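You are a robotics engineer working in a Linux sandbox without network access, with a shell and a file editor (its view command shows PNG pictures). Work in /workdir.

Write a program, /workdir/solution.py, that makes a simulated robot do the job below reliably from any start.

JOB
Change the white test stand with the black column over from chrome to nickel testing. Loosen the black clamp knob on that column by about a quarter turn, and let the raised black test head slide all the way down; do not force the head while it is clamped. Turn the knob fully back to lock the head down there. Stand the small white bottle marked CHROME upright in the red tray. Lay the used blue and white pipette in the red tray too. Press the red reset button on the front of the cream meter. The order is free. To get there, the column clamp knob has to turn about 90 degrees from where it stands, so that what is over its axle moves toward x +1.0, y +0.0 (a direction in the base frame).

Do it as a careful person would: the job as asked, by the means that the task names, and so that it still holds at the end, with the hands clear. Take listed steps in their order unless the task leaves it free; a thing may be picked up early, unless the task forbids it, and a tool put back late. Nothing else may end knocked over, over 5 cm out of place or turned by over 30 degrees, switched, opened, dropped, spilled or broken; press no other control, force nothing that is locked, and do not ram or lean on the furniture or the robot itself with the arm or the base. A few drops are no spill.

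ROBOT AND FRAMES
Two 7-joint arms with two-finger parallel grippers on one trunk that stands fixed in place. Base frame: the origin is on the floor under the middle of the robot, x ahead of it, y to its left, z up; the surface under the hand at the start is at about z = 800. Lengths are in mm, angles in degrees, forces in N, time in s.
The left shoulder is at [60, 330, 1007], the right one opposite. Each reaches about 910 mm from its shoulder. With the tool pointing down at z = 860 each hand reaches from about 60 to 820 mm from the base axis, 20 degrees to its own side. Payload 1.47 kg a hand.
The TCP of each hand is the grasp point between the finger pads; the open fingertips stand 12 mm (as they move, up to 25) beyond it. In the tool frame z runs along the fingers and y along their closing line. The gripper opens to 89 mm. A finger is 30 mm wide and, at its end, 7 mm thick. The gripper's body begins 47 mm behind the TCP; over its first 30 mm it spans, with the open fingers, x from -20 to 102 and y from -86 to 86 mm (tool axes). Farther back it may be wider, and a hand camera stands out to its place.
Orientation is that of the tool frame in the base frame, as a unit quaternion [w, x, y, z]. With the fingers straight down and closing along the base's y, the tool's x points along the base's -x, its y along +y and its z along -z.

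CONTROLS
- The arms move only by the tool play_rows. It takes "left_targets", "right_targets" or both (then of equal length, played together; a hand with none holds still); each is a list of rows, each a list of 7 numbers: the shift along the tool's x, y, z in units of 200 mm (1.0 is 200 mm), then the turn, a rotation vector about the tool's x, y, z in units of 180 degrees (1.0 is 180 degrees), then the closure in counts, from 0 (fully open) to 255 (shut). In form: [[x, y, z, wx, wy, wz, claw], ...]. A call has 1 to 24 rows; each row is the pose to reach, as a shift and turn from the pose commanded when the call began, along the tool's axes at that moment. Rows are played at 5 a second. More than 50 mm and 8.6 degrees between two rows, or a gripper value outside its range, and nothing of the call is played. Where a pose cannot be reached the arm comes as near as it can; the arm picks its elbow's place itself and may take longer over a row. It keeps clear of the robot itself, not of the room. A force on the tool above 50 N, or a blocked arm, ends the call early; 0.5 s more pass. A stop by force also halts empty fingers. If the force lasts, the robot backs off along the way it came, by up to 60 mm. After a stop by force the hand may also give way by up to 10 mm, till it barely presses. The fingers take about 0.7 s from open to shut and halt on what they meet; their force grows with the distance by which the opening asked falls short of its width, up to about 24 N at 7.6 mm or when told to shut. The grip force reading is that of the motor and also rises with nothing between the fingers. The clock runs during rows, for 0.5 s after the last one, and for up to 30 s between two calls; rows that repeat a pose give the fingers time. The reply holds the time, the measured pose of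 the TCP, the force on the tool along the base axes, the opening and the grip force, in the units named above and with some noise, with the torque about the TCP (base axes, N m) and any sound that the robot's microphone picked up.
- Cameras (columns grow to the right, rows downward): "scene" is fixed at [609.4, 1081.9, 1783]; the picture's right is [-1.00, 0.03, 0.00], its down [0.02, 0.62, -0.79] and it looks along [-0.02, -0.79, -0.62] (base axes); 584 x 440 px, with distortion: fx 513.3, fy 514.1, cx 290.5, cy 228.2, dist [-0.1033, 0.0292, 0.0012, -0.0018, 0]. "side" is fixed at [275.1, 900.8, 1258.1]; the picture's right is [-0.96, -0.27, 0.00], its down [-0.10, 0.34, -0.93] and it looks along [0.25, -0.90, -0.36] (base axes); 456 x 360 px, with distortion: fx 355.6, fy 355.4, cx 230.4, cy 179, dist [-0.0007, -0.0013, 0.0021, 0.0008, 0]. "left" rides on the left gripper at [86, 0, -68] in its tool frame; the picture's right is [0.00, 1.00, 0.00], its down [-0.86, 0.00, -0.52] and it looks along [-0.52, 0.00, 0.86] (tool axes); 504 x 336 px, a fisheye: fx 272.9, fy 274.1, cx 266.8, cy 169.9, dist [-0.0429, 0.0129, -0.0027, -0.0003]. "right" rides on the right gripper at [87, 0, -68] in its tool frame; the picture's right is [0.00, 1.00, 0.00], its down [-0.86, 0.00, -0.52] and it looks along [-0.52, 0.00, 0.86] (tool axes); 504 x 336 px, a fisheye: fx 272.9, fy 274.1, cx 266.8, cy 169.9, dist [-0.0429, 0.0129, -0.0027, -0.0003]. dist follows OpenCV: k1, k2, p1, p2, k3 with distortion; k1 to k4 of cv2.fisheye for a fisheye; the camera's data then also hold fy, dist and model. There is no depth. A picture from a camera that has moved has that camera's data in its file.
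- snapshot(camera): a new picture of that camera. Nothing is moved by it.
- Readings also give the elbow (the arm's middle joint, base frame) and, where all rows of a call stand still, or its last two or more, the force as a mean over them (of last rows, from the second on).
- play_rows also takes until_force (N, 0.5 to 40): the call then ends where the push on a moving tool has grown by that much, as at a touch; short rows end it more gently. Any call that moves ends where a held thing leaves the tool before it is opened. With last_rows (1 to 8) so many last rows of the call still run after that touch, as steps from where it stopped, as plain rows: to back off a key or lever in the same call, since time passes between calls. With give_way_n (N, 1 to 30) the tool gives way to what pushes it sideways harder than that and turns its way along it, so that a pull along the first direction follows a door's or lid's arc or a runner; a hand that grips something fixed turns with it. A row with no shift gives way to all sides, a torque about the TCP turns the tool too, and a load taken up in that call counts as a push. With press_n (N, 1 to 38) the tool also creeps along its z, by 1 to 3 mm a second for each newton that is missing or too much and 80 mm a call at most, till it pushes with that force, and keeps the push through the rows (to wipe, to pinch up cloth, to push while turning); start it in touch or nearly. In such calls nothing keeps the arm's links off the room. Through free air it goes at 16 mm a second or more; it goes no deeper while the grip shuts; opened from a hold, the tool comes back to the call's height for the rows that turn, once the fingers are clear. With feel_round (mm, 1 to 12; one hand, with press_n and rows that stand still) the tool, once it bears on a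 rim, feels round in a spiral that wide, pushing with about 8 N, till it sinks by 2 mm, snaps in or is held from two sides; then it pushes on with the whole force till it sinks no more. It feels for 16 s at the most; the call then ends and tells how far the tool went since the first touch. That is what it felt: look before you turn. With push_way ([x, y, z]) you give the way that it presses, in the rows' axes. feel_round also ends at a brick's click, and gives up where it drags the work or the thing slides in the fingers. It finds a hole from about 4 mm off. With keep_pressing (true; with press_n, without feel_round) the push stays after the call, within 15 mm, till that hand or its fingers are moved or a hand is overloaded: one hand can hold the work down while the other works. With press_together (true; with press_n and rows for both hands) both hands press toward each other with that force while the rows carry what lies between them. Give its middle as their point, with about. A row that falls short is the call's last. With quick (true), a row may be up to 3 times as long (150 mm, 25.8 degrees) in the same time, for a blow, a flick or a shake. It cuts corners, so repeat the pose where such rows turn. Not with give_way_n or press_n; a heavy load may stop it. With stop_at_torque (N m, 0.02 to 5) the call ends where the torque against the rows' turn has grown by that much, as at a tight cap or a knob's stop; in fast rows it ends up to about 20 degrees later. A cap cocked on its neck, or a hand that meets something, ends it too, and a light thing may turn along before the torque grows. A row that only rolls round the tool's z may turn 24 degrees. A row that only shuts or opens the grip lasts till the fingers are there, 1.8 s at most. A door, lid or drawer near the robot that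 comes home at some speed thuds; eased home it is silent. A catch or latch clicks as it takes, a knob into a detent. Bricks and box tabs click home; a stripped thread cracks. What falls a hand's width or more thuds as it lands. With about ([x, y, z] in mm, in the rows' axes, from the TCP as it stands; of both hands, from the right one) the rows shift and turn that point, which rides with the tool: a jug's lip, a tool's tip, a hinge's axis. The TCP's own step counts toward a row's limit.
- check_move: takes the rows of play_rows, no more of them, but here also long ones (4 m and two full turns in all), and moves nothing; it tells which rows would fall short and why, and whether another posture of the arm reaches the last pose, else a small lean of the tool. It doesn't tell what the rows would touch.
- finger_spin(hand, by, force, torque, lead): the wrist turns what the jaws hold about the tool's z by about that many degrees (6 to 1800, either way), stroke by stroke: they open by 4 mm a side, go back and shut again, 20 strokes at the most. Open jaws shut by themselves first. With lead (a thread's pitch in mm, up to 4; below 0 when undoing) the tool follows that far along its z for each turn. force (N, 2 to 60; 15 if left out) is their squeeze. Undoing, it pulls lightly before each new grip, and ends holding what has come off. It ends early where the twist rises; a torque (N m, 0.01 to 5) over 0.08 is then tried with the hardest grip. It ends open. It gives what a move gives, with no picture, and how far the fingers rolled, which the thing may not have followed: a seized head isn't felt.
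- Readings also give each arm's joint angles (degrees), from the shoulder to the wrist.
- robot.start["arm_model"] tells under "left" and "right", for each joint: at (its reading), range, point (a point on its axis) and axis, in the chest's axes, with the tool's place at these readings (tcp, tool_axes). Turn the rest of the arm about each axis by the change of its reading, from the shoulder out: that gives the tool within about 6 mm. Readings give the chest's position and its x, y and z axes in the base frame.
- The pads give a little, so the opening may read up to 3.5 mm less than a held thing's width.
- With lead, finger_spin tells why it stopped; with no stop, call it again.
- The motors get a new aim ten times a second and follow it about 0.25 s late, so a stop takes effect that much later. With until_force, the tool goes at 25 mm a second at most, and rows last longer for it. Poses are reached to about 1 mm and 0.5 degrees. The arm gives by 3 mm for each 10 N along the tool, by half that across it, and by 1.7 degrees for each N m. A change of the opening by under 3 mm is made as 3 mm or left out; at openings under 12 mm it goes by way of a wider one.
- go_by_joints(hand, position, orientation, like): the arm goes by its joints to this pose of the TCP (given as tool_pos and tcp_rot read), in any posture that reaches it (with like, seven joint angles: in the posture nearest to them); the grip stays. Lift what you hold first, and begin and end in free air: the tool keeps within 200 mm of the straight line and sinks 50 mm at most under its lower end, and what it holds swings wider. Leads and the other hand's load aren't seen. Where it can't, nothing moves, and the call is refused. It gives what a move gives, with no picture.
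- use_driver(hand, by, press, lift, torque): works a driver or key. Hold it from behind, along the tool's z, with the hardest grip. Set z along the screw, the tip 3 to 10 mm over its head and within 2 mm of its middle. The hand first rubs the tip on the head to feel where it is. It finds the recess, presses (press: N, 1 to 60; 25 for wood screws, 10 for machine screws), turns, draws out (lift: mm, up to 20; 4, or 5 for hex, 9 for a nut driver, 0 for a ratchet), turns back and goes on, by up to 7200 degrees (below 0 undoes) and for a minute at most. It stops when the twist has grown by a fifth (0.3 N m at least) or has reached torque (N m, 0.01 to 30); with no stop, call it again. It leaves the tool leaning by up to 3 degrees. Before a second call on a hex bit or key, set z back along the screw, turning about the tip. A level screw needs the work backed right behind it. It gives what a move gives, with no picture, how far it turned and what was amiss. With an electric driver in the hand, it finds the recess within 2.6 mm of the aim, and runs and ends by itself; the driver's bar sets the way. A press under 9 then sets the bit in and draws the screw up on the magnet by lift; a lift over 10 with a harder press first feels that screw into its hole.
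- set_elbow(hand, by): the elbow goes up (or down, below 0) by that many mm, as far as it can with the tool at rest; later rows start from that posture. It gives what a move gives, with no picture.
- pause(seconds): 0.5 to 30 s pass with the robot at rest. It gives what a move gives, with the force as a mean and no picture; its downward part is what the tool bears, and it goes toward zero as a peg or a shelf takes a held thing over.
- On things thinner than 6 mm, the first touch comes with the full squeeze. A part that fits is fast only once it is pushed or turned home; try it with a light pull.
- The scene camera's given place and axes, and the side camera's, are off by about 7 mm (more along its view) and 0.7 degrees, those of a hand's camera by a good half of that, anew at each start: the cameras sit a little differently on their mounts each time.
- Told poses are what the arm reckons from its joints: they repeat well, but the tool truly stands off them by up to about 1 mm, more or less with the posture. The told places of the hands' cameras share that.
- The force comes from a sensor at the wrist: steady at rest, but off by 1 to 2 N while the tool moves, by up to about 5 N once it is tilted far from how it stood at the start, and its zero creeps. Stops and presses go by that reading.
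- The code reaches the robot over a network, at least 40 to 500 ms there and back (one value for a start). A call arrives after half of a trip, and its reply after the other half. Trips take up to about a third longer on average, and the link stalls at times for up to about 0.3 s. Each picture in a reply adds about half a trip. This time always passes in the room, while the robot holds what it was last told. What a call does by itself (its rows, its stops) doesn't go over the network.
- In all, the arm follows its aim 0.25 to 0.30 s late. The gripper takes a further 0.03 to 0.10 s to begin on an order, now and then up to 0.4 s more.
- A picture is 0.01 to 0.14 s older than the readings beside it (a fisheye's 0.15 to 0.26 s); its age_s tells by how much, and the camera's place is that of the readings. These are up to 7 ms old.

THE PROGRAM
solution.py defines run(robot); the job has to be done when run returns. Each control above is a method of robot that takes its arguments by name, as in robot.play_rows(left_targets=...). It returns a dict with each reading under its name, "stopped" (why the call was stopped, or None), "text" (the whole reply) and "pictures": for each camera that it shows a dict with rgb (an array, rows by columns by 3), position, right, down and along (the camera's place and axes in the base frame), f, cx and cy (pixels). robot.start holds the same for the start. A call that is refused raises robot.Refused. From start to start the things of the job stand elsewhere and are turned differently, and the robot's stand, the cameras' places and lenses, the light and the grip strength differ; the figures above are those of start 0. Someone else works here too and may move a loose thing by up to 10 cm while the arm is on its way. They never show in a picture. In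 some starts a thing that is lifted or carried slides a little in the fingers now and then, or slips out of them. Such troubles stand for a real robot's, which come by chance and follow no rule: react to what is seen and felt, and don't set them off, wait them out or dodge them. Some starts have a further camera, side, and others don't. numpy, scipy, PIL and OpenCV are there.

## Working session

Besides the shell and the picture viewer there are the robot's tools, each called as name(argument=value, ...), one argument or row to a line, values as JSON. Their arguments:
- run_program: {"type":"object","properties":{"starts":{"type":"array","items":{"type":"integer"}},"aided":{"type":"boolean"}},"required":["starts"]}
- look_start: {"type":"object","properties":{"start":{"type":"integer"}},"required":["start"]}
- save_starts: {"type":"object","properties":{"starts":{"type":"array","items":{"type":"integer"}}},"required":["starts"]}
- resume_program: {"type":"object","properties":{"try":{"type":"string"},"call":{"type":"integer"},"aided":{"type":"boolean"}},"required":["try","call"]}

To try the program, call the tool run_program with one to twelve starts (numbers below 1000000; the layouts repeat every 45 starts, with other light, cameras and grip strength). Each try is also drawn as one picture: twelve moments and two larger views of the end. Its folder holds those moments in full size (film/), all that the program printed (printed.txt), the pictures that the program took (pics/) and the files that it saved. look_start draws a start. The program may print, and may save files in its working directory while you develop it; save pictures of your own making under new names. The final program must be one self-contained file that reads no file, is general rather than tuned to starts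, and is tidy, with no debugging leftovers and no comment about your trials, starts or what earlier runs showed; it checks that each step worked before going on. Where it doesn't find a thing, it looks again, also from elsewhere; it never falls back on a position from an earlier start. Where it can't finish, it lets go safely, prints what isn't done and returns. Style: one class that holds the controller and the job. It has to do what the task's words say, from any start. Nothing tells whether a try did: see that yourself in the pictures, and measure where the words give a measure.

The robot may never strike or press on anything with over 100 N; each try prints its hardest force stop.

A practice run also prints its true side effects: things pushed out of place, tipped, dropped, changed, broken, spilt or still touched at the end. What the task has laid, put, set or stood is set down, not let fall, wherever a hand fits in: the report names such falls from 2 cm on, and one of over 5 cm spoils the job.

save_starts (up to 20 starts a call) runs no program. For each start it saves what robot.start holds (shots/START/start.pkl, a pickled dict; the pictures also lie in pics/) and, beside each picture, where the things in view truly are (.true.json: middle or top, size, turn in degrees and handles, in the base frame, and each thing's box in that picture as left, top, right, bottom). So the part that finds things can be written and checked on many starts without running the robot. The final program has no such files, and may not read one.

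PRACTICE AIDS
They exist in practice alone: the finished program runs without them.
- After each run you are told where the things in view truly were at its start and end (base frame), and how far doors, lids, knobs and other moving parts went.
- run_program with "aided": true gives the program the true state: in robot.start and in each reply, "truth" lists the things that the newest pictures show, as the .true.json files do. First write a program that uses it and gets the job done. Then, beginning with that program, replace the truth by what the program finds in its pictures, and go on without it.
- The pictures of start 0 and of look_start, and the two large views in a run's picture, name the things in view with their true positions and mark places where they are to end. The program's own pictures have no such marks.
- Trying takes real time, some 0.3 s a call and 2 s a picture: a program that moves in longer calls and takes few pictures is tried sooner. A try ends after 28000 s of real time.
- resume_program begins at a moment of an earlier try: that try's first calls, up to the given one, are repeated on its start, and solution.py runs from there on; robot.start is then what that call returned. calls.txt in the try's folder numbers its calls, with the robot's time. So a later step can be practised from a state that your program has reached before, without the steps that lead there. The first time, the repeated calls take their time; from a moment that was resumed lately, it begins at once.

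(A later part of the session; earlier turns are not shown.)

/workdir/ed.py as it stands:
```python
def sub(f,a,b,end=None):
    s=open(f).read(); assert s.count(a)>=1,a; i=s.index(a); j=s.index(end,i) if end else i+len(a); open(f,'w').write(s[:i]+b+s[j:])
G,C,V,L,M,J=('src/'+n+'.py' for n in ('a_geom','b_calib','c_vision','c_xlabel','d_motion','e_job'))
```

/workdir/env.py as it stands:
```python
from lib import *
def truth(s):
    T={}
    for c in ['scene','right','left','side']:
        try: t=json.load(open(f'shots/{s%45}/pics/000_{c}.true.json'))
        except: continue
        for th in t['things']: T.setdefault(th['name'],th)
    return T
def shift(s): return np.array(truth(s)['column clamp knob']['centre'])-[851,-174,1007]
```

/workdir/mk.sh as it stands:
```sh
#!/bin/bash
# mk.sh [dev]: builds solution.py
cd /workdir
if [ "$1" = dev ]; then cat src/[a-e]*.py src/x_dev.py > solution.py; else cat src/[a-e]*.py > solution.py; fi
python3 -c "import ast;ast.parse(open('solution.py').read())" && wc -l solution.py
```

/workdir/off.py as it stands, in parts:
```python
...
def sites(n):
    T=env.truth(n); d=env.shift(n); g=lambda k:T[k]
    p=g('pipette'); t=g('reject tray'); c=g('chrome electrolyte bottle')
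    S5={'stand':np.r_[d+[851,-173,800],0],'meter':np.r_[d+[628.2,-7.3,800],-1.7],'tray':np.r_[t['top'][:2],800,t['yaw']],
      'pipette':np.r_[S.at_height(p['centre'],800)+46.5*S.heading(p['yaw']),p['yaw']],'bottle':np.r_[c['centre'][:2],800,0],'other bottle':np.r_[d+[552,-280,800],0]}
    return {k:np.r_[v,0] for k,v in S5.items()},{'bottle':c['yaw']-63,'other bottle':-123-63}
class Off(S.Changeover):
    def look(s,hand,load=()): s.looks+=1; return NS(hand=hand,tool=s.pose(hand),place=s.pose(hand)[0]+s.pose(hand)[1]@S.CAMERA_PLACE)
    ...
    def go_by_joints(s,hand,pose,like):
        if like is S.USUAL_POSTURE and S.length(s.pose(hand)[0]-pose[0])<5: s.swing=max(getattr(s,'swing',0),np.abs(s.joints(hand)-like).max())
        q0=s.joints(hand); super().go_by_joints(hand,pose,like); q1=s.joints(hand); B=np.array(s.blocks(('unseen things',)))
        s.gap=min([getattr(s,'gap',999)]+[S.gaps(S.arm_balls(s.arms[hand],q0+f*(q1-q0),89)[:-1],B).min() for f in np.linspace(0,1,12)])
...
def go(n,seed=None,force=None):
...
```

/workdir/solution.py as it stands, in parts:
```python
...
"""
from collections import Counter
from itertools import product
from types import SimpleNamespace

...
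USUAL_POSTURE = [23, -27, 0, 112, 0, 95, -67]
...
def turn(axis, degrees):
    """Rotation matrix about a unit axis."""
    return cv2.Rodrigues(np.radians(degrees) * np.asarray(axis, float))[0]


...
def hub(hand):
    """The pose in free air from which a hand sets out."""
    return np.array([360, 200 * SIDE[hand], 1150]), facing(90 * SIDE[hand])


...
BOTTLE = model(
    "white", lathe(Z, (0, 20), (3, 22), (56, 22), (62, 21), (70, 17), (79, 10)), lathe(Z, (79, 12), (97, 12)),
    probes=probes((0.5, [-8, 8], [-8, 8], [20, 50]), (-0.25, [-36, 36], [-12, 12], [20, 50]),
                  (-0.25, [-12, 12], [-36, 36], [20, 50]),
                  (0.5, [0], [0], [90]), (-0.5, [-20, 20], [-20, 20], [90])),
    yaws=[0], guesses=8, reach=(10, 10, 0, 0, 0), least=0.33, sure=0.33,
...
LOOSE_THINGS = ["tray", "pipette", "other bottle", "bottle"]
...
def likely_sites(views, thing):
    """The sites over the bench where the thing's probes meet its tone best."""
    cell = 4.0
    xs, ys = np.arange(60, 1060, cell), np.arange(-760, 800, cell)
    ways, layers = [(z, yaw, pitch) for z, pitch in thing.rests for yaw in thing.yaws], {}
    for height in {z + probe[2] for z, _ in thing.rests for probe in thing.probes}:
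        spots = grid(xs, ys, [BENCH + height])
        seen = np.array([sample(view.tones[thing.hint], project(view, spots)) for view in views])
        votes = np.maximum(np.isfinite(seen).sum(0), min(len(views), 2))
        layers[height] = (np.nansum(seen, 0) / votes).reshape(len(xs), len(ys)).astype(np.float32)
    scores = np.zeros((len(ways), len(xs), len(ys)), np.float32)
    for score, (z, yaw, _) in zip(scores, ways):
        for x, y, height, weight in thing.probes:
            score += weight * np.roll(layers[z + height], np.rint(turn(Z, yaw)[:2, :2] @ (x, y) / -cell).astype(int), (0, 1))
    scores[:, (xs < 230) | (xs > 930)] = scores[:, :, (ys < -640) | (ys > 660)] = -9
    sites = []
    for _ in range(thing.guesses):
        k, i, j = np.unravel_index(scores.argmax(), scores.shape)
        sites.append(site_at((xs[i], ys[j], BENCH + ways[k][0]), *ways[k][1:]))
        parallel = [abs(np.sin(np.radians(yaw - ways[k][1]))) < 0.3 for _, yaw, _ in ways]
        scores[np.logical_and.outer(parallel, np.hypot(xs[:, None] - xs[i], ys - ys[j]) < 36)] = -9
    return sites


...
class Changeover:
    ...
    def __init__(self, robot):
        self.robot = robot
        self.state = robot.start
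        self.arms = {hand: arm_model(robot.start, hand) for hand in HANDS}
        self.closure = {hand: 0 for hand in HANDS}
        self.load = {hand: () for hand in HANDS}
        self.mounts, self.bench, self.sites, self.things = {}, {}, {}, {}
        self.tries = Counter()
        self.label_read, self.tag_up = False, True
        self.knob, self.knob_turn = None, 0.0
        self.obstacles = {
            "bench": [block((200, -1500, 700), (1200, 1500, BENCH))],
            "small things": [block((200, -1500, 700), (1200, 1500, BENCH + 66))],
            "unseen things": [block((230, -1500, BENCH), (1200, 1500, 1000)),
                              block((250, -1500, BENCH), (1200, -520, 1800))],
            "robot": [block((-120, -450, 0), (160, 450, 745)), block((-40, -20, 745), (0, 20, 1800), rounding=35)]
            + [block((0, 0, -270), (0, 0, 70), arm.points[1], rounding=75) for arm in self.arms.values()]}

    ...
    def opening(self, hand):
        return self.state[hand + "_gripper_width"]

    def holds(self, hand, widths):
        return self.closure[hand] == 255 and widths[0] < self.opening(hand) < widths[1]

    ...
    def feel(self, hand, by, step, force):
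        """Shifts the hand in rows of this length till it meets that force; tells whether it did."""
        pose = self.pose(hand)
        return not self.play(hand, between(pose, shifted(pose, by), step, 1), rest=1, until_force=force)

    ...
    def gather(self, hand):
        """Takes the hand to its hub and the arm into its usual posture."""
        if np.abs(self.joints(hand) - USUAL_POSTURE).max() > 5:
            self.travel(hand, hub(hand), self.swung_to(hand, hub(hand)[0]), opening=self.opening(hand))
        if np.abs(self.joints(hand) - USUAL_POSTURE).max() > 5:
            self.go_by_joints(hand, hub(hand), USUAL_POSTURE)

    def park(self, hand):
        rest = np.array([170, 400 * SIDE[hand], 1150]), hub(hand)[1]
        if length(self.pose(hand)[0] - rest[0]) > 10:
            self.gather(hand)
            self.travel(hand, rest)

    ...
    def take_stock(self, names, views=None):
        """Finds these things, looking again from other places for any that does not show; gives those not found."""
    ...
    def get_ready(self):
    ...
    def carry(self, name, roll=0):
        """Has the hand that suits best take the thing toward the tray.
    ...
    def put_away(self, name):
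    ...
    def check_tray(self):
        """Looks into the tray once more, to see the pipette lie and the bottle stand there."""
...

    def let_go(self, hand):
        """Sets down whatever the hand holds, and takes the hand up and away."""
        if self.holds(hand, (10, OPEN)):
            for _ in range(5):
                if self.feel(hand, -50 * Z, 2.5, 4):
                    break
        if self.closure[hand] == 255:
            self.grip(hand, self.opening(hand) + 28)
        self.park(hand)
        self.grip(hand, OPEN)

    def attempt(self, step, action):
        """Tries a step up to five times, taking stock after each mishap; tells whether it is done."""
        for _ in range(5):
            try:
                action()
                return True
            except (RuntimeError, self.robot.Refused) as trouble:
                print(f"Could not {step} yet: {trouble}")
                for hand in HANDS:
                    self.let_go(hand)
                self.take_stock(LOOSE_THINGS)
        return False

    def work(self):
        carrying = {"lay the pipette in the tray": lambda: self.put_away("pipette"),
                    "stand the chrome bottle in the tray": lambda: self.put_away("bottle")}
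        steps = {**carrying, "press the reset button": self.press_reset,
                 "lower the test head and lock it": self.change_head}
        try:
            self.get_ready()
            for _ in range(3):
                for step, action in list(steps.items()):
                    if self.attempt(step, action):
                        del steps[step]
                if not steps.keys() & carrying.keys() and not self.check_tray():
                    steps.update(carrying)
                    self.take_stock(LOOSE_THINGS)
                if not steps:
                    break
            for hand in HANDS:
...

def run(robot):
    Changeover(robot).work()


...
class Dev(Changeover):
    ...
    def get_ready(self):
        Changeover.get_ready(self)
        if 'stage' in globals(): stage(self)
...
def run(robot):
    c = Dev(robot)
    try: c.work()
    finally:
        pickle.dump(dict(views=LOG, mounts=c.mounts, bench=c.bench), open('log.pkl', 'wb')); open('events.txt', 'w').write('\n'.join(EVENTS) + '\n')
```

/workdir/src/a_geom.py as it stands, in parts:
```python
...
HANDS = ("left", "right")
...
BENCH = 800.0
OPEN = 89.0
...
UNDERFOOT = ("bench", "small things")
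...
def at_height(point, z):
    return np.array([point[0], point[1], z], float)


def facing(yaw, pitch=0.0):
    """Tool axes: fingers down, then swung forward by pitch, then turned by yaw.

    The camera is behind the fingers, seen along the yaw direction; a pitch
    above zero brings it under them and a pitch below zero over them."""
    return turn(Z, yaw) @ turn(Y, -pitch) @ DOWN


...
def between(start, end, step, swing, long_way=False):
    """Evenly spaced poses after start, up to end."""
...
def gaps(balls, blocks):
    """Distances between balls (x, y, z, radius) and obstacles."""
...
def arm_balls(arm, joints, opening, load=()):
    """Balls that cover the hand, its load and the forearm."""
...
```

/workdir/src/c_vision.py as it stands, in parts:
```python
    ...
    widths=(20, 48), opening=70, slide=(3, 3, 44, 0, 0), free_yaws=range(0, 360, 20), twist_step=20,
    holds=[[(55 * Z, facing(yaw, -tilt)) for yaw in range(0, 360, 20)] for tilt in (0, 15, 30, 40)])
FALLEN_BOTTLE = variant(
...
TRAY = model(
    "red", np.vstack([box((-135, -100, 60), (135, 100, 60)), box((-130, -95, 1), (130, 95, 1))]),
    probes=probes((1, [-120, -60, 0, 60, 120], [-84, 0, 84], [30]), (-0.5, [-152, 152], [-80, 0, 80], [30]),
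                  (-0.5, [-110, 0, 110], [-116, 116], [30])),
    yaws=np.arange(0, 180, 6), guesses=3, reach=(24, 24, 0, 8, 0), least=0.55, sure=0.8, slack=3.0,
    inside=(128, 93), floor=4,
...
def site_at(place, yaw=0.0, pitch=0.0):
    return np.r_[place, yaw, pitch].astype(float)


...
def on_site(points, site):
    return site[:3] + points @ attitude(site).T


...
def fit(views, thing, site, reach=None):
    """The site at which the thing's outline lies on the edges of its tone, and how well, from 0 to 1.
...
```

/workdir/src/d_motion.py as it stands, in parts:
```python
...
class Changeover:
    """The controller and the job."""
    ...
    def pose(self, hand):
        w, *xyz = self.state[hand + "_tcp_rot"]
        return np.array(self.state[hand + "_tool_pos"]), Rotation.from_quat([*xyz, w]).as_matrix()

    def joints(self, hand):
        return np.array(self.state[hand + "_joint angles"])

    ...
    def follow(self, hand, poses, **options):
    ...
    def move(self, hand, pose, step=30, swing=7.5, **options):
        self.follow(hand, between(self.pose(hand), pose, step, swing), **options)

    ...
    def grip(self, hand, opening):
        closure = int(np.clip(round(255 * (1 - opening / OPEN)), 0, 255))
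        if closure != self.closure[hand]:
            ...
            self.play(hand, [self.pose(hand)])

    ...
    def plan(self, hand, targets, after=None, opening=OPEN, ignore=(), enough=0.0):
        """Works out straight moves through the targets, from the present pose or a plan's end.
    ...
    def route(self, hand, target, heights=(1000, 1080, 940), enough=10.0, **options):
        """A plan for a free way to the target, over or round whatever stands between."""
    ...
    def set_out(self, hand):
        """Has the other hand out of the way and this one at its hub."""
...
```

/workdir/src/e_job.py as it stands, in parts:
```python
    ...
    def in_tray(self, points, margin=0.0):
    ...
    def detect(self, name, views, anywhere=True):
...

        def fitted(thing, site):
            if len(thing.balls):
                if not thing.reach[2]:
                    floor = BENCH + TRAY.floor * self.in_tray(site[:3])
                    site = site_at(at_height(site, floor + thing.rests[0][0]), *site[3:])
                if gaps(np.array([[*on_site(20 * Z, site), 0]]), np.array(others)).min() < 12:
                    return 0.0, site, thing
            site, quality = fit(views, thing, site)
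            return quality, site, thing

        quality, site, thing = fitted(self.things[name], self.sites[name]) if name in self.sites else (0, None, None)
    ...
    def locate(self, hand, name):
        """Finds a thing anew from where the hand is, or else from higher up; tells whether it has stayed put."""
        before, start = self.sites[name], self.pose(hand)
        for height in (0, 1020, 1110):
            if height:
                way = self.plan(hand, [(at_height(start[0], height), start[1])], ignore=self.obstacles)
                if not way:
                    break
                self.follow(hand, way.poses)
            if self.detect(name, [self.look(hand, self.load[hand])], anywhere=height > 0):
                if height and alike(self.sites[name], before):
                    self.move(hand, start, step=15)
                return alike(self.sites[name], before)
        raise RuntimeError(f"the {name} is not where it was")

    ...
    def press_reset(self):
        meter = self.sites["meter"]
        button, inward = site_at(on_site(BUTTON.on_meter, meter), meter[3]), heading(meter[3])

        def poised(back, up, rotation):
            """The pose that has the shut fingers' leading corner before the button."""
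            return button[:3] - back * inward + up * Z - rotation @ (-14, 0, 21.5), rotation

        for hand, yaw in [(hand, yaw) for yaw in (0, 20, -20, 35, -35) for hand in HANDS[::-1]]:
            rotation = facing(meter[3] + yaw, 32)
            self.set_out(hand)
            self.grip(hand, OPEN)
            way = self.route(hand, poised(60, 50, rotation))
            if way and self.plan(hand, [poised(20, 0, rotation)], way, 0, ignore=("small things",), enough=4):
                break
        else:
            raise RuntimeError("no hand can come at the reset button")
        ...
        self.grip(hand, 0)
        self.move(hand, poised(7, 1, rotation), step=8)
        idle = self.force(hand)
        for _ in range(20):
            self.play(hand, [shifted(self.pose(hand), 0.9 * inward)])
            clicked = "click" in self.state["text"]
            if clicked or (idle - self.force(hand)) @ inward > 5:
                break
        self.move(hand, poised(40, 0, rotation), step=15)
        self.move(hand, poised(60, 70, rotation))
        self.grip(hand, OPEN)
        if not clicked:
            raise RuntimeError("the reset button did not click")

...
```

View /workdir/v/a.png

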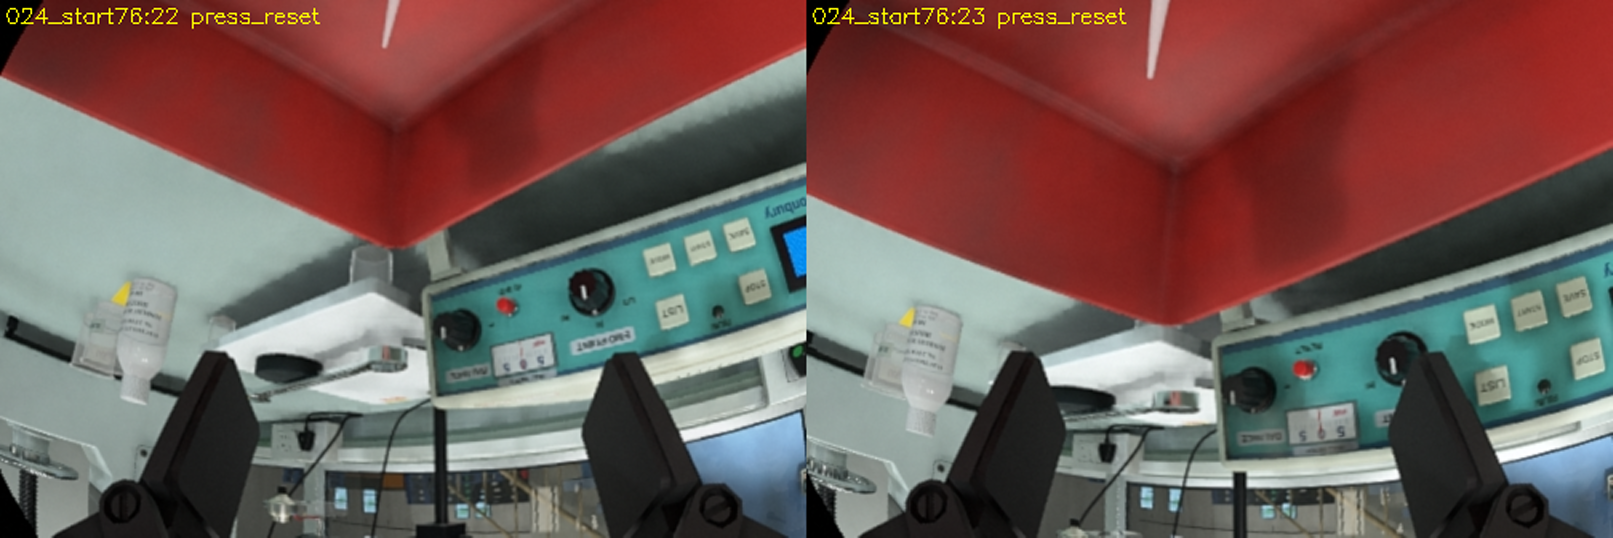

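```bash
cd /workdir; cp -r src src_v3; python3 - <<'E'
from ed import *
sub(J,'''        for hand, yaw in [(hand, yaw) for yaw in (0, 20, -20, 35, -35) for hand in HANDS[::-1]]:''','''        def way_in(hand):
            """Axes for the tool that keep it clear of all but the meter up to the button, and the way there."""
            self.set_out(hand)
            for yaw, pitch in product((0, 20, -20, 35, -35), (32, 22, 14)):
                rotation = facing(meter[3] + yaw, pitch)
                way = self.route(hand, poised(60, 50, rotation))
                near = way and self.plan(hand, [poised(45, 20, rotation)], way, ignore=UNDERFOOT, enough=4)
                inner = between(poised(45, 20, rotation), poised(-2, 1, rotation), 10, 1)
                if near and self.plan(hand, inner, near, 0, ignore=("meter", *UNDERFOOT), enough=4):
                    return hand, rotation, way
            return None

        choice = way_in("right") or way_in("left")
        if not choice:
            raise RuntimeError("no hand can come at the reset button")
        hand, rotation, way = choice
        self.grip(hand, OPEN)
''', end='        self.follow(hand, way.poses)\n        views = [self.look(hand)]')
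sub(J,'''        self.move(hand, poised(40, 0, rotation), step=15)
        self.move(hand, poised(60, 70, rotation))
''','''        for back, up in ((7, 1), (45, 20), (60, 50)):
            self.move(hand, poised(back, up, rotation), step=15)
''')
sub(J,'''        def fitted(thing, site):
            if len(thing.balls):
                if not thing.reach[2]:
                    floor = BENCH + TRAY.floor * self.in_tray(site[:3])
                    site = site_at(at_height(site, floor + thing.rests[0][0]), *site[3:])
                if gaps(np.array([[*on_site(20 * Z, site), 0]]), np.array(others)).min() < 12:
                    return 0.0, site, thing
            site, quality = fit(views, thing, site)
            return quality, site, thing
''','''        def taken(thing, site):
            return len(thing.balls) and gaps(np.array([[*on_site(20 * Z, site), 0]]), np.array(others)).min() < 12

        def fitted(thing, site):
            if len(thing.balls) and not thing.reach[2]:
                floor = BENCH + TRAY.floor * self.in_tray(site[:3])
                site = site_at(at_height(site, floor + thing.rests[0][0]), *site[3:])
            site, quality = (site, 0.0) if taken(thing, site) else fit(views, thing, site)
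            return 0.0 if taken(thing, site) else quality, site, thing
''')
E
sed -i 's/super().press_reset(); s.out.append(.btn:.+s.robot.trace\[-1\]\[0\]\[0\])/super().press_reset(); h=s.robot.trace[-1][0]; R=s.pose(h)[1]; s.out.append("btn:%s p%.0f y%.0f"%(h[0],np.degrees(np.arccos(-R[2,2])),S.azimuth(R[:,2])+1.7))/' off.py
export OMP_NUM_THREADS=1 OPENBLAS_NUM_THREADS=1; time python3 off.py - | cut -c1-170
```

```text
0 p:l0  L L L b:l0  btn:r p32 y0 rows 1085 swing 13 gap 19 looks 25 3s 
1 p:l0  L b:r0  btn:r p32 y0 rows 966 swing 30 gap 19 looks 23 2s 
2 p:l0  L b:r0  btn:r p32 y0 rows 931 swing 35 gap 18 looks 23 1s 
3 p:l0  L L b:r0  btn:r p32 y0 rows 1019 swing 25 gap 19 looks 24 2s 
4 p:l0  L b:r40  btn:r p32 y0 rows 968 swing 138 gap 18 looks 23 2s 
5 p:l0  L L b:l0  btn:r p32 y0 rows 1017 swing 30 gap 18 looks 24 1s 
6 p:l0  L b:r30  btn:r p32 y0 rows 954 swing 138 gap 18 looks 23 2s 
7 p:l0  L L b:r30  btn:r p32 y0 rows 1039 swing 138 gap 19 looks 24 2s 
8 p:l0  L b:r30  btn:r p32 y0 rows 968 swing 138 gap 16 looks 23 2s 
9 p:l0  L L b:r0  btn:r p32 y0 rows 994 swing 25 gap 16 looks 24 1s 
10 p:l0  L L b:l0  btn:r p32 y0 rows 1007 swing 15 gap 16 looks 24 1s 
11 p:l0  L b:r0  btn:r p32 y0 rows 938 swing 18 gap 16 looks 23 1s 
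12 p:l0  L L b:r0  btn:r p32 y0 rows 961 swing 28 gap 16 looks 24 1s 
13 p:l0  L L b:r0  btn:r p22 y-0 rows 961 swing 21 gap 18 looks 24 1s 
14 p:l10  L b:r0  btn:r p32 y0 rows 931 swing 13 gap 16 looks 23 1s 
15 p:l0  L L b:r0  btn:r p32 y0 rows 957 swing 17 gap 18 looks 24 1s 
16 p:l0  L L b:r0  btn:r p32 y0 rows 996 swing 21 gap 19 looks 24 1s 
17 p:l0  L L b:r0  btn:r p32 y0 rows 965 swing 17 gap 18 looks 24 1s 
18 p:l0  L b:r15  btn:r p32 y0 rows 949 swing 14 gap 18 looks 23 1s 
19 p:l0  L b:r0  btn:r p32 y0 rows 930 swing 20 gap 18 looks 23 1s 
20 p:l0  L b:l0  btn:r p32 y0 rows 1023 swing 27 gap 18 looks 23 1s 
21 p:l0  L L b:l0  btn:r p32 y0 rows 1018 swing 17 gap 16 looks 24 1s 
22 p:l0  L L b:l0  btn:r p32 y0 rows 1089 swing 26 gap 16 looks 24 1s 
23 p:l0  L b:r15  btn:r p32 y0 rows 936 swing 19 gap 19 looks 23 1s 
24 p:l0  L L b:l15  btn:r p32 y0 rows 1049 swing 13 gap 18 looks 24 1s 
25 p:l0  L b:r0  btn:r p32 y0 rows 1000 swing 15 gap 18 looks 23 2s 
26 p:l0  L b:r0  btn:r p32 y0 rows 925 swing 17 gap 20 looks 23 2s 
27 p:l0  L b:r0  btn:r p32 y0 rows 939 swing 21 gap 18 looks 23 1s 
28 p:l0  L L b:r0  btn:r p32 y0 rows 1067 swing 45 gap 19 looks 24 2s 
29 p:l0  L b:r0  btn:r p32 y0 rows 933 swing 20 gap 18 looks 23 1s 
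30 p:l0  L L b:l15  btn:r p32 y0 rows 1044 swing 30 gap 18 looks 24 1s 
31 p:l0  L b:r0  btn:r p22 y-0 rows 919 swing 20 gap 18 looks 23 1s 
32 p:l0  L b:r0  btn:r p32 y0 rows 936 swing 15 gap 20 looks 23 1s 
33 p:l0  L b:r15  btn:r p32 y0 rows 960 swing 30 gap 18 looks 23 1s 
34 p:l0  L b:r0  btn:r p32 y0 rows 932 swing 23 gap 16 looks 23 1s 
35 p:l0  L b:r30  btn:r p32 y-0 rows 986 swing 16 gap 16 looks 23 2s 
36 p:l0  L b:r0  btn:r p22 y-0 rows 927 swing 17 gap 18 looks 23 1s 
37 p:l0  L b:l15  btn:r p32 y0 rows 993 swing 27 gap 19 looks 23 1s 
38 p:l0  L L b:l0  btn:r p32 y0 rows 1011 swing 24 gap 18 looks 24 1s 
39 p:l0  L b:r0  btn:r p32 y0 rows 932 swing 20 gap 18 looks 23 1s 
40 p:l0  L b:l0  btn:r p32 y0 rows 971 swing 28 gap 18 looks 23 2s 
41 p:l0  L b:r15  btn:r p32 y0 rows 952 swing 23 gap 19 looks 23 2s 
42 p:l0  L L b:l15  btn:r p32 y0 rows 1046 swing 34 gap 16 looks 24 1s 
43 p:l0  L b:r15  btn:r p32 y0 rows 940 swing 20 gap 18 looks 23 1s 
44 p:l0  L L L b:l0  btn:r p32 y0 rows 1127 swing 21 gap 19 looks 25 2s 
real	0m35.635s
user	1m7.297s
sys	0m0.213s
```

```bash
cd /workdir; export OMP_NUM_THREADS=1 OPENBLAS_NUM_THREADS=1; for s in 0 3 2 5; do python3 off.py $s | grep -v 'btn:r p32 y-\?0 rows.*s $' | cut -c1-260; echo; done
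```

```text
5 moved tray [432. 135.] p:l18  L L b:l0  rows 1898 swing 19 gap 18 looks 24 36s Could not press the reset button yet: no hand can come at the reset button | Could not press the reset button yet: no hand can come at the reset button | Could not press the reset
32 moved tray [425. 137.] p:l0  L b:r0  btn:r p22 y-0 rows 932 swing 15 gap 20 looks 23 1s 

2 moved tray [391. 105.] p:l0  L b:r0  btn:r p22 y-0 rows 930 swing 35 gap 18 looks 23 1s 
5 moved tray [369. 139.] p:l18  L L b:l0  btn:r p14 y-0 rows 1010 swing 19 gap 18 looks 24 1s 
13 moved tray [372. 182.] p:l0  L L b:r0  btn:r p22 y-0 rows 987 swing 32 gap 18 looks 24 1s 

4 moved bottle [ 611. -491.] p:l0  L b:r40x b:r40x b:r40x b:r40x b:r40x btn:r p32 y0 b:r40x b:r40x b:r40x b:r40x b:r40x b:r40x b:r40x b:r40x b:r40x b:r40x rows 1250 swing 17 gap 18 looks 15 27s Could not stand the chrome bottle in the tray yet: no hand can com
8 moved bottle [ 492. -539.] p:l0  L b:r40x b:r40x b:r40x b:r40x b:r40x btn:r p32 y0 b:r40x b:r40x b:r40x b:r40x b:r40x b:r40x b:r40x b:r40x b:r40x b:r40x rows 1246 swing 13 gap 16 looks 15 31s Could not stand the chrome bottle in the tray yet: no hand can com
13 moved bottle [ 330. -460.] p:l0  L b:r0  btn:r p22 y-0 rows 917 swing 21 gap 18 looks 23 2s 
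31 moved bottle [ 564. -549.] p:l0  L btn:r p22 y-0 rows 772 swing 20 gap 18 looks 15 2s Could not stand the chrome bottle in the tray yet: no hand can come at the bottle | Could not stand the chrome bottle in the tray yet: no hand can come at the bottle | Cou
36 moved bottle [ 592. -424.] p:l0  L b:r0  btn:r p22 y-0 rows 924 swing 17 gap 18 looks 23 1s 

13 moved bottle [ 346. -312.] p:l0  L L b:r0  btn:r p22 y-0 rows 953 swing 21 gap 18 looks 24 1s 
31 moved bottle [ 595. -531.] p:l0  L b:r30  btn:r p22 y-0 rows 948 swing 30 gap 18 looks 23 2s 
36 moved bottle [ 677. -473.] p:l0  L b:r0  btn:r p22 y-0 rows 927 swing 17 gap 18 looks 23 1s 
```

```bash
cd /workdir; export OMP_NUM_THREADS=1 OPENBLAS_NUM_THREADS=1; python3 - <<'E'
from ed import *
sub(V,"for tilt in (0, 15, 30, 40)])","for tilt in (0, 15, 30, 40, 55, 70)])")
E
time python3 off.py 2 4 8 31 | cut -c1-300; cat fake.py | head -70
```

```text
4 moved bottle [ 611. -491.] p:l0  L b:r40x b:r55  btn:r p32 y0 rows 973 swing 147 gap -88 looks 23 3s 
8 moved bottle [ 492. -539.] p:l0  L b:r40x b:r55  btn:r p32 y0 rows 983 swing 147 gap -88 looks 23 4s 
31 moved bottle [ 564. -549.] p:l0  L b:r55  btn:r p22 y-0 rows 946 swing 144 gap 12 looks 23 2s 
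"""kinematic stand-in for the robot: checks plans offline"""
import pickle, json, numpy as np, copy
from scipy.spatial.transform import Rotation
import env
class Fake:
    class Refused(Exception): pass
    def __init__(s,S,n):
        s.S=S; s.n=n; s.start=pickle.load(open(f'shots/{n%45}/start.pkl','rb')); s.st=copy.deepcopy(s.start); s.A={h:S.arm_model(s.start,h) for h in S.HANDS}; s.rows=0; s.trace=[]
    def pose(s,h):
        w,*v=s.st[h+'_tcp_rot']; return np.array(s.st[h+'_tool_pos']),Rotation.from_quat([*v,w]).as_matrix()
    def set(s,h,p,R,q):
        s.st=dict(s.st); s.st[h+'_tool_pos']=list(p); s.st[h+'_tcp_rot']=list(Rotation.from_matrix(R).as_quat()[[3,0,1,2]]); s.st[h+'_joint angles']=list(q); s.trace.append((h,p,R,q))
    def play_rows(s,**k):
        for h in s.S.HANDS:
            if h+'_targets' not in k: continue
            rows=k[h+'_targets']; assert len(rows)<=24; p0,R0=s.pose(h); q=np.array(s.st[h+'_joint angles'])
            for r in rows:
                p,R=p0+R0@np.array(r[:3])*200,R0@Rotation.from_rotvec(np.array(r[3:6])*np.pi).as_matrix(); pp,RR=s.pose(h)
                assert np.linalg.norm(p-pp)<50 and np.degrees(Rotation.from_matrix(RR.T@R).magnitude())<8.6
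                q=s.S.inverse(s.A[h],(p,R),q,40); assert q is not None,('unreachable',h,p); s.set(h,p,R,q); s.rows+=1
        return s.st
    def go_by_joints(s,hand,position,orientation,like):
        w,*v=orientation; R=Rotation.from_quat([*v,w]).as_matrix(); q=s.S.inverse(s.A[hand],(np.array(position),R),np.array(like,float),100); s.set(hand,np.array(position),R,q); return s.st
    def snapshot(s,camera): return {'pictures':s.start['pictures'],'truth':list(env.truth(s.n).values())}
if __name__=='__main__':
    import solution as S,os,time
    S.Dev.save=lambda s:None
    for n in range(45):
        f=Fake(S,n); t=time.time()
        try: S.run(f); print(n,'ok rows',f.rows,'%.1f'%(time.time()-t))
        except Exception as e: print(n,repr(e))
real	0m6.432s
user	0m10.465s
sys	0m0.069s
```

```bash
cd /workdir; export OMP_NUM_THREADS=1 OPENBLAS_NUM_THREADS=1; cat > t14.py <<'E'
import off,numpy as np
S=off.S
def gbj(s,hand,pose,like):
    q0=s.joints(hand); p0=s.pose(hand); S.Changeover.go_by_joints(s,hand,pose,like); q1=s.joints(hand)
    worst=min((S.gaps(S.arm_balls(s.arms[hand],q0+f*(q1-q0),89)[:-1],np.array(B)).min(),k,round(f,2)) for k,B in s.obstacles.items() for f in np.linspace(0,1,12))
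    print(hand,p0[0],q0,'->',q1,worst); s.gap=0; s.swing=0
off.Off.go_by_joints=gbj
print(off.go(4,2)); print(off.go(4))
E
python3 t14.py
```

```text
right [ 360. -200. 1150.] [ 36. -27.  -9. 112.  -4.  95. -62.] -> [ 23. -27.   0. 112.   0.  95. -67.] (np.float64(138.77744348561782), 'unseen things', np.float64(0.0))
left [ 360.  200. 1150.] [ 40. -27. -11. 112.  -5.  95. -61.] -> [ 23. -27.   0. 112.   0.  95. -67.] (np.float64(138.79422095881682), 'unseen things', np.float64(0.0))
right [ 360. -200. 1150.] [ 36. -27.  -9. 112.  -4.  95. -62.] -> [ 23. -27.   0. 112.   0.  95. -67.] (np.float64(193.35679401223103), 'robot', np.float64(1.0))
left [ 360.  200. 1150.] [ 10. -27.   9. 112.   4.  95. -71.] -> [ 23. -27.   0. 112.   0.  95. -67.] (np.float64(206.37633549118), 'robot', np.float64(0.0))
right [ 360. -200. 1150.] [-104.   90.  147.  155.  -55.   59.   22.] -> [ 23. -27.   0. 112.   0.  95. -67.] (np.float64(-87.58041721737061), 'small things', np.float64(0.45))
right [ 360. -200. 1150.] [ 22. -27.   1. 112.   0.  95. -67.] -> [ 30.  13.   5.  90. -56.  48. -22.] (np.float64(19.133714443892067), 'stand', np.float64(0.91))
right [ 672.  -38. 1157.] [ 40.  13.  -6.  90. -53.  46. -23.] -> [ 23. -27.   0. 112.   0.  95. -67.] (np.float64(18.06919706444448), 'stand', np.float64(0.09))
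4 moved bottle [ 611. -491.] p:l0  L b:r40x b:r55  btn:r p32 y0 rows 973 swing 0 gap 0 looks 23 4s 
right [ 360. -200. 1150.] [ 36. -27.  -9. 112.  -4.  95. -62.] -> [ 23. -27.   0. 112.   0.  95. -67.] (np.float64(138.77744348561782), 'unseen things', np.float64(0.0))
left [ 360.  200. 1150.] [ 40. -27. -11. 112.  -5.  95. -61.] -> [ 23. -27.   0. 112.   0.  95. -67.] (np.float64(138.79422095881682), 'unseen things', np.float64(0.0))
right [ 360. -200. 1150.] [ 36. -27.  -9. 112.  -4.  95. -62.] -> [ 23. -27.   0. 112.   0.  95. -67.] (np.float64(193.35679401223103), 'robot', np.float64(1.0))
left [ 360.  200. 1150.] [ 10. -27.   9. 112.   4.  95. -71.] -> [ 23. -27.   0. 112.   0.  95. -67.] (np.float64(206.37633549118), 'robot', np.float64(0.0))
right [ 360. -200. 1150.] [-80.  48. 138. 110. -31. 107. -31.] -> [ 23. -27.   0. 112.   0.  95. -67.] (np.float64(66.82128935047476), 'stand', np.float64(0.09))
right [ 360. -200. 1150.] [ 22. -27.   1. 112.   0.  95. -67.] -> [ 30.  13.   5.  90. -56.  48. -22.] (np.float64(19.133714443892067), 'stand', np.float64(0.91))
right [ 672.  -38. 1157.] [ 40.  13.  -6.  90. -53.  46. -23.] -> [ 23. -27.   0. 112.   0.  95. -67.] (np.float64(18.06919706444448), 'stand', np.float64(0.09))
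4 p:l0  L b:r40  btn:r p32 y0 rows 968 swing 0 gap 0 looks 23 2s 
```

```bash
cd /workdir; python3 - <<'E'
from ed import *
sub(G,"from collections import Counter\n","from collections import Counter\nfrom contextlib import suppress\n")
sub(M,'''            self.go_by_joints(hand, hub(hand), USUAL_POSTURE)
''','''            with suppress(self.robot.Refused):
                self.go_by_joints(hand, hub(hand), USUAL_POSTURE)
''')
sub(M,'''        self.state = robot.start
''','''        self.state = robot.start
        self.mishaps = (RuntimeError, ValueError, cv2.error, robot.Refused)
''')
sub(V,'''            score += weight * np.roll(layers[z + height], np.rint(turn(Z, yaw)[:2, :2] @ (x, y) / -cell).astype(int), (0, 1))
''','''            cells = np.rint(turn(Z, yaw)[:2, :2] @ (x, y) / cell).astype(int)
            score += weight * np.roll(layers[z + height], -cells, (0, 1))
''')
sub(J,"    def let_go(self, hand):",'''    def let_go(self, hand):
        """Sets down whatever the hand holds, and takes the hand up and away."""
        try:
            if self.holds(hand, (10, OPEN)):
                for _ in range(5):
                    if self.feel(hand, -50 * Z, 2.5, 4):
                        break
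            if self.closure[hand] == 255:
                self.grip(hand, self.opening(hand) + 28)
            self.park(hand)
            self.grip(hand, OPEN)
        except self.mishaps as trouble:
            print(f"The {hand} hand is not back at rest: {trouble}")

    def attempt(self, step, action):
        """Tries a step up to five times, taking stock after each mishap; tells whether it is done."""
        for _ in range(5):
            try:
                action()
                return True
            except self.mishaps as trouble:
                print(f"Could not {step} yet: {trouble}")
                for hand in HANDS:
                    self.let_go(hand)
                self.take_stock(LOOSE_THINGS)
        return False

    def work(self):
        carrying = {"lay the pipette in the tray": lambda: self.put_away("pipette"),
                    "stand the chrome bottle in the tray": lambda: self.put_away("bottle")}
        steps = {**carrying, "press the reset button": self.press_reset,
                 "lower the test head and lock it": self.change_head}
        try:
            self.get_ready()
            for _ in range(3):
                for step, action in list(steps.items()):
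                    if self.attempt(step, action):
                        del steps[step]
                if not steps.keys() & carrying.keys() and not self.check_tray():
                    steps.update(carrying)
                    self.take_stock(LOOSE_THINGS)
                if not steps:
                    break
        except self.mishaps as trouble:
            print(f"Giving up: {trouble}")
        for hand in HANDS:
            self.let_go(hand)
        print("Not done: " + "; ".join(steps) if steps else "The changeover is done.")


''',end="def run(robot)")
E
./mk.sh; awk 'length>120{print FILENAME": "FNR": "length}' solution.py; python3 -m pyflakes solution.py 2>&1 | head; python3 -m pycodestyle --max-line-length=120 solution.py 2>&1 | head -20
python3 - <<'E'
import re,ast
s=open('solution.py').read(); t=ast.parse(s)
names=[n.name for n in ast.walk(t) if isinstance(n,(ast.FunctionDef,ast.ClassDef))]+[x.id for n in t.body if isinstance(n,ast.Assign) for x in ast.walk(n.targets[0]) if isinstance(x,ast.Name)]
print([n for n in names if len(re.findall(r'\b'+n+r'\b',s))<2])
L=s.split('\n')
for i,l in enumerate(L):
    if re.match(r'(def |class |# ----)',l):
        k=0
        while L[i-1-k]=='':k+=1
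        if k!=2 and not L[i-1-k].startswith('# ---'): print(i+1,k,l)
E
```

```text
1437 solution.py
python3.13: No module named pyflakes
python3.13: No module named pycodestyle
['__init__']
694 3 # ---------------------------------------------------------------- the robot
```

```bash
cd /workdir; python3 - <<'E'
s=open('src/c_xlabel.py').read().rstrip('\n')+'\n\n\n'
open('src/c_xlabel.py','w').write(s)
print(repr(open('src/d_motion.py').read()[:30]))
s=open('src/d_motion.py').read().lstrip('\n'); open('src/d_motion.py','w').write(s)
E
./mk.sh; sed -n 686,698p solution.py; cat stage_roll.py; cat stage_drop.py
```

```text
'# ----------------------------'
1436 solution.py
    if match.max() < 0.33:
        return None, None
    if scores and max(scores.values()) > max(0.55, min(scores.values()) + 0.15):
        return max(scores, key=scores.get), word_at
    return None, word_at


# ---------------------------------------------------------------- the robot

class Changeover:
    """The controller and the job."""

    def __init__(self, robot):
def stage(c):
    k = int(abs(c.sites['bottle'][0]) + abs(c.sites['pipette'][1])) // 20 % 4
    for r in ([1], [-1], [1, 1], [-1, -1])[k]:
        c.carry('pipette', r); print('staged roll', r, 'tag up', c.tag_up)
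def stage(c):
    c.put_away('pipette'); c.read_labels()
    seed = int(abs(c.sites['bottle'][0]) * 1000) % 997; rng = np.random.default_rng(seed)
    def put(hand, name, hold):
        c.lift(hand, name, hold); start = c.pose(hand); n = rng.uniform(0.15, 1)
        calls = []; c.follow = lambda h, p, **k: calls.append(p)
        c.come_over(hand, name, [(s + (0, 0, 0, y, 0), hold) for s in c.tray_spots(name) + c.bench_spots(name) for y in BOTTLE.free_yaws]); del c.follow
        poses = calls[0][:max(2, min(20, int(n * len(calls[0]))))]; place, rotation = start
        rows = [np.r_[rotation.T @ (p - place) / 200, turn_of(rotation.T @ r) / 180].tolist() + [255 if i < len(poses) - 2 else 60] for i, (p, r) in enumerate(poses)]
        c.state = c.robot.play_rows(**{hand + '_targets': rows + rows[-1:] * 3}); c.closure[hand], c.load[hand] = 60, ()
        print('dropped at', c.pose(hand)[0]); c.let_go(hand); c.take_stock(LOOSE_THINGS); print('found', c.sites['bottle'], c.things['bottle'] is BOTTLE)
    c.put = put; c.carry('bottle'); del c.put
```

```bash
cd /workdir; ./mk.sh dev; sed -i 's/(0, 20, -20, 35, -35), (32, 22, 14))/(0, 20, -20, 35, -35), (14,))/' solution.py; cat >> solution.py <<'E'
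BOTTLE.holds = BOTTLE.holds[4:]
def stage(c):
    r = 1 if int(c.sites['pipette'][0]) % 2 else -1
    c.carry('pipette', r); print('staged roll', r, 'tag up', c.tag_up)
E
```

```text
1469 solution.py
```

run_program(
  starts=[49,61,76],
  aided=true,
)

```text
start 49: the program ran to its end; ended at 126 s after 51 calls; force stops 0; side effects: pipette tipped; picture: runs/025_start49/film.png
truly, at the start (base frame, mm): column clamp knob middle [801.0, -74.0, 1007.0], turned to 0.0 degrees (shut 0.0, open 180.0); test head middle [720.0, -137.0, 1019.0], slid to 90.0 (shut 0.0, open 100.0); chrome electrolyte bottle middle [582.0, -420.0, 847.0], turned -128.0 degrees; reject tray top [490.0, 480.0, 804.0], turned 82.0 degrees; pipette middle [396.0, 60.0, 810.0], turned -127.0 degrees; bottle cap middle [502.0, -180.0, 888.0], turned -123.0 degrees; test cell middle [663.0, -154.0, 971.0], slid to -2.0 (shut -2.0, open 4.0); nickel electrolyte bottle middle [502.0, -180.0, 847.0], turned -123.0 degrees; pipette plunger middle [321.0, -39.0, 811.0], slid to -0.0 (shut 0.0, open 15.0); water beaker middle [490.0, -284.0, 831.0], turned -138.0 degrees; spanner middle [632.0, -129.0, 856.0], turned -82.0 degrees; list key middle [585.0, 163.0, 879.0], slid to -0.0 (shut 0.0, open 2.0); waste beaker middle [485.0, -346.0, 831.0], turned -140.0 degrees; rubber pad middle [625.0, -138.0, 845.0], turned -90.0 degrees; end point knob middle [575.0, 131.0, 863.0], turned to 0.0 degrees (shut -60.0, open 60.0); balance knob middle [574.0, 67.0, 865.0], turned to 0.0 degrees (shut -120.0, open 120.0)
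truly, at the end (base frame, mm): column clamp knob middle [801.0, -74.0, 1007.0], turned to 0.0 degrees (shut 0.0, open 180.0); test head middle [720.0, -137.0, 1019.0], slid to 90.0 (shut 0.0, open 100.0); chrome electrolyte bottle middle [582.0, -420.0, 847.0], turned -128.0 degrees; reject tray top [490.0, 480.0, 804.0], turned 82.0 degrees; pipette middle [418.0, 201.0, 810.0], turned -140.0 degrees; anvil middle [428.0, -650.0, 1129.0], slid to -0.0 (shut -30.0, open 35.0); diamond indenter middle [428.0, -650.0, 1256.0], slid to -0.0 (shut 0.0, open 5.0); handwheel middle [424.0, -650.0, 1009.0], turned to -0.0 degrees (shut -1350.0, open 1560.0)
truly, parts that move: column clamp knob turns from 0 (shut) to 180 (open) degrees: 0 at the start, 0 to 0 on the way, 0 at the end; test head slides from 0 (shut) to 100 (open) mm: 90 at the start, 90 to 90 on the way, 90 at the end; test cell slides from -2 (shut) to 4 (open) mm: -2 at the start, -2 to -2 on the way, -2 at the end; pipette plunger slides from 0 (shut) to 15 (open) mm: -0 at the start, -0 to -0 on the way, -0 at the end; list key slides from 0 (shut) to 2 (open) mm: -0 at the start, -0 to -0 on the way, -0 at the end; end point knob turns from -60 (shut) to 60 (open) degrees: 0 at the start, 0 to 0 on the way, 0 at the end; balance knob turns from -120 (shut) to 120 (open) degrees: 0 at the start, 0 to 0 on the way, 0 at the end; anvil slides from -30 (shut) to 35 (open) mm: -0 at the start, -0 to -0 on the way, -0 at the end
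Giving up: the pipette slipped out of the fingers
Not done: lay the pipette in the tray; stand the chrome bottle in the tray; press the reset button; lower the test head and lock it

start 61: the program ran to its end; ended at 558 s after 251 calls; force stops 0; side effects: none; picture: runs/025_start61/film.png
truly, at the start (base frame, mm): column clamp knob middle [851.0, -174.0, 1007.0], turned to 0.0 degrees (shut 0.0, open 180.0); test head middle [770.0, -236.0, 1019.0], slid to 90.0 (shut 0.0, open 100.0); chrome electrolyte bottle middle [452.0, -278.0, 847.0], turned -51.0 degrees; reject tray top [484.0, 286.0, 804.0], turned 84.0 degrees; pipette middle [460.0, -77.0, 810.0], turned -159.0 degrees; bottle cap middle [452.0, -278.0, 888.0], turned -52.0 degrees; bottle cap middle [552.0, -280.0, 888.0], turned -123.0 degrees; pipette plunger middle [345.0, -122.0, 811.0], slid to -0.0 (shut 0.0, open 15.0); reject tray middle [484.0, 286.0, 830.0], turned 84.0 degrees; test cell middle [713.0, -254.0, 971.0], slid to -2.0 (shut -2.0, open 4.0); end point knob middle [625.0, 32.0, 863.0], turned to 0.0 degrees (shut -60.0, open 60.0); nickel electrolyte bottle middle [552.0, -280.0, 847.0], turned -123.0 degrees
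truly, at the end (base frame, mm): column clamp knob middle [852.0, -174.0, 913.0], turned to 0.0 degrees (shut 0.0, open 180.0); test head middle [770.0, -237.0, 925.0], slid to -3.8 (shut 0.0, open 100.0); chrome electrolyte bottle middle [436.0, 224.0, 851.0], turned -11.0 degrees; reject tray top [480.0, 288.0, 804.0], turned 85.0 degrees; pipette middle [475.0, 300.0, 815.0], turned -68.0 degrees; reset button middle [624.0, -7.0, 860.0], slid to -0.0 (shut 0.0, open 2.0); bottle cap middle [436.0, 224.0, 892.0], turned -11.0 degrees
truly, parts that move: column clamp knob turns from 0 (shut) to 180 (open) degrees: 0 at the start, 0 to 89.7 on the way, 0 at the end; test head slides from 0 (shut) to 100 (open) mm: 90 at the start, -4.1 to 90 on the way, -3.8 at the end; pipette plunger slides from 0 (shut) to 15 (open) mm: -0 at the start, -0 to -0 on the way, -0 at the end; test cell slides from -2 (shut) to 4 (open) mm: -2 at the start, -2 to 4 on the way, 3.7 at the end; end point knob turns from -60 (shut) to 60 (open) degrees: 0 at the start, 0 to 0 on the way, 0 at the end; balance knob turns from -120 (shut) to 120 (open) degrees: 0 at the start, 0 to 0 on the way, 0 at the end; left tilt foot turns from 0 (shut) to 95 (open) degrees: -0 at the start, -0 to -0 on the way, -0 at the end; right tilt foot turns from 0 (shut) to 95 (open) degrees: -0 at the start, -0 to -0 on the way, -0 at the end
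staged roll -1 tag up False
The changeover is done.

start 76: the program ran to its end; ended at 165 s after 74 calls; force stops 0; side effects: none; picture: runs/025_start76/film.png
truly, at the start (base frame, mm): column clamp knob middle [801.0, -124.0, 1007.0], turned to 0.0 degrees (shut 0.0, open 180.0); test head middle [720.0, -187.0, 1019.0], slid to 90.0 (shut 0.0, open 100.0); chrome electrolyte bottle middle [511.0, -493.0, 847.0], turned -127.0 degrees; reject tray top [393.0, 155.0, 804.0], turned 98.0 degrees; pipette middle [386.0, -138.0, 810.0], turned 65.0 degrees; bottle cap middle [502.0, -230.0, 888.0], turned -123.0 degrees; nickel electrolyte bottle middle [502.0, -230.0, 847.0], turned -123.0 degrees; test cell middle [663.0, -204.0, 971.0], slid to -2.0 (shut -2.0, open 4.0); water beaker middle [490.0, -334.0, 831.0], turned -138.0 degrees; pipette plunger middle [438.0, -26.0, 811.0], slid to -0.0 (shut 0.0, open 15.0); waste beaker middle [485.0, -396.0, 831.0], turned -140.0 degrees; reject tray middle [393.0, 155.0, 830.0], turned 98.0 degrees; spanner middle [632.0, -179.0, 856.0], turned -82.0 degrees; bottle cap middle [511.0, -493.0, 888.0], turned -127.0 degrees; rubber pad middle [625.0, -188.0, 845.0], turned -90.0 degrees
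truly, at the end (base frame, mm): column clamp knob middle [801.0, -124.0, 1007.0], turned to 0.0 degrees (shut 0.0, open 180.0); test head middle [720.0, -187.0, 1019.0], slid to 90.0 (shut 0.0, open 100.0); chrome electrolyte bottle middle [511.0, -493.0, 847.0], turned -127.0 degrees; reject tray top [393.0, 155.0, 804.0], turned 98.0 degrees; pipette middle [473.0, -195.0, 811.0], turned 90.0 degrees; anvil middle [428.0, -700.0, 1129.0], slid to -0.0 (shut -30.0, open 35.0); diamond indenter middle [428.0, -700.0, 1256.0], slid to -0.0 (shut 0.0, open 5.0); handwheel middle [424.0, -700.0, 1009.0], turned to -0.0 degrees (shut -1350.0, open 1560.0); bottle cap middle [511.0, -493.0, 888.0], turned -127.0 degrees
truly, parts that move: column clamp knob turns from 0 (shut) to 180 (open) degrees: 0 at the start, 0 to 0 on the way, 0 at the end; test head slides from 0 (shut) to 100 (open) mm: 90 at the start, 90 to 90 on the way, 90 at the end; test cell slides from -2 (shut) to 4 (open) mm: -2 at the start, -2 to -2 on the way, -2 at the end; pipette plunger slides from 0 (shut) to 15 (open) mm: -0 at the start, -0 to -0 on the way, -0 at the end; balance knob turns from -120 (shut) to 120 (open) degrees: 0 at the start, 0 to 0 on the way, 0 at the end; right tilt foot turns from 0 (shut) to 95 (open) degrees: -0 at the start, -0 to -0 on the way, -0 at the end; anvil slides from -30 (shut) to 35 (open) mm: -0 at the start, -0 to -0 on the way, -0 at the end; diamond indenter slides from 0 (shut) to 5 (open) mm: -0 at the start, -0 to -0 on the way, -0 at the end
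Giving up: the fingers could not get round the pipette
Not done: lay the pipette in the tray; stand the chrome bottle in the tray; press the reset button; lower the test head and lock it
```

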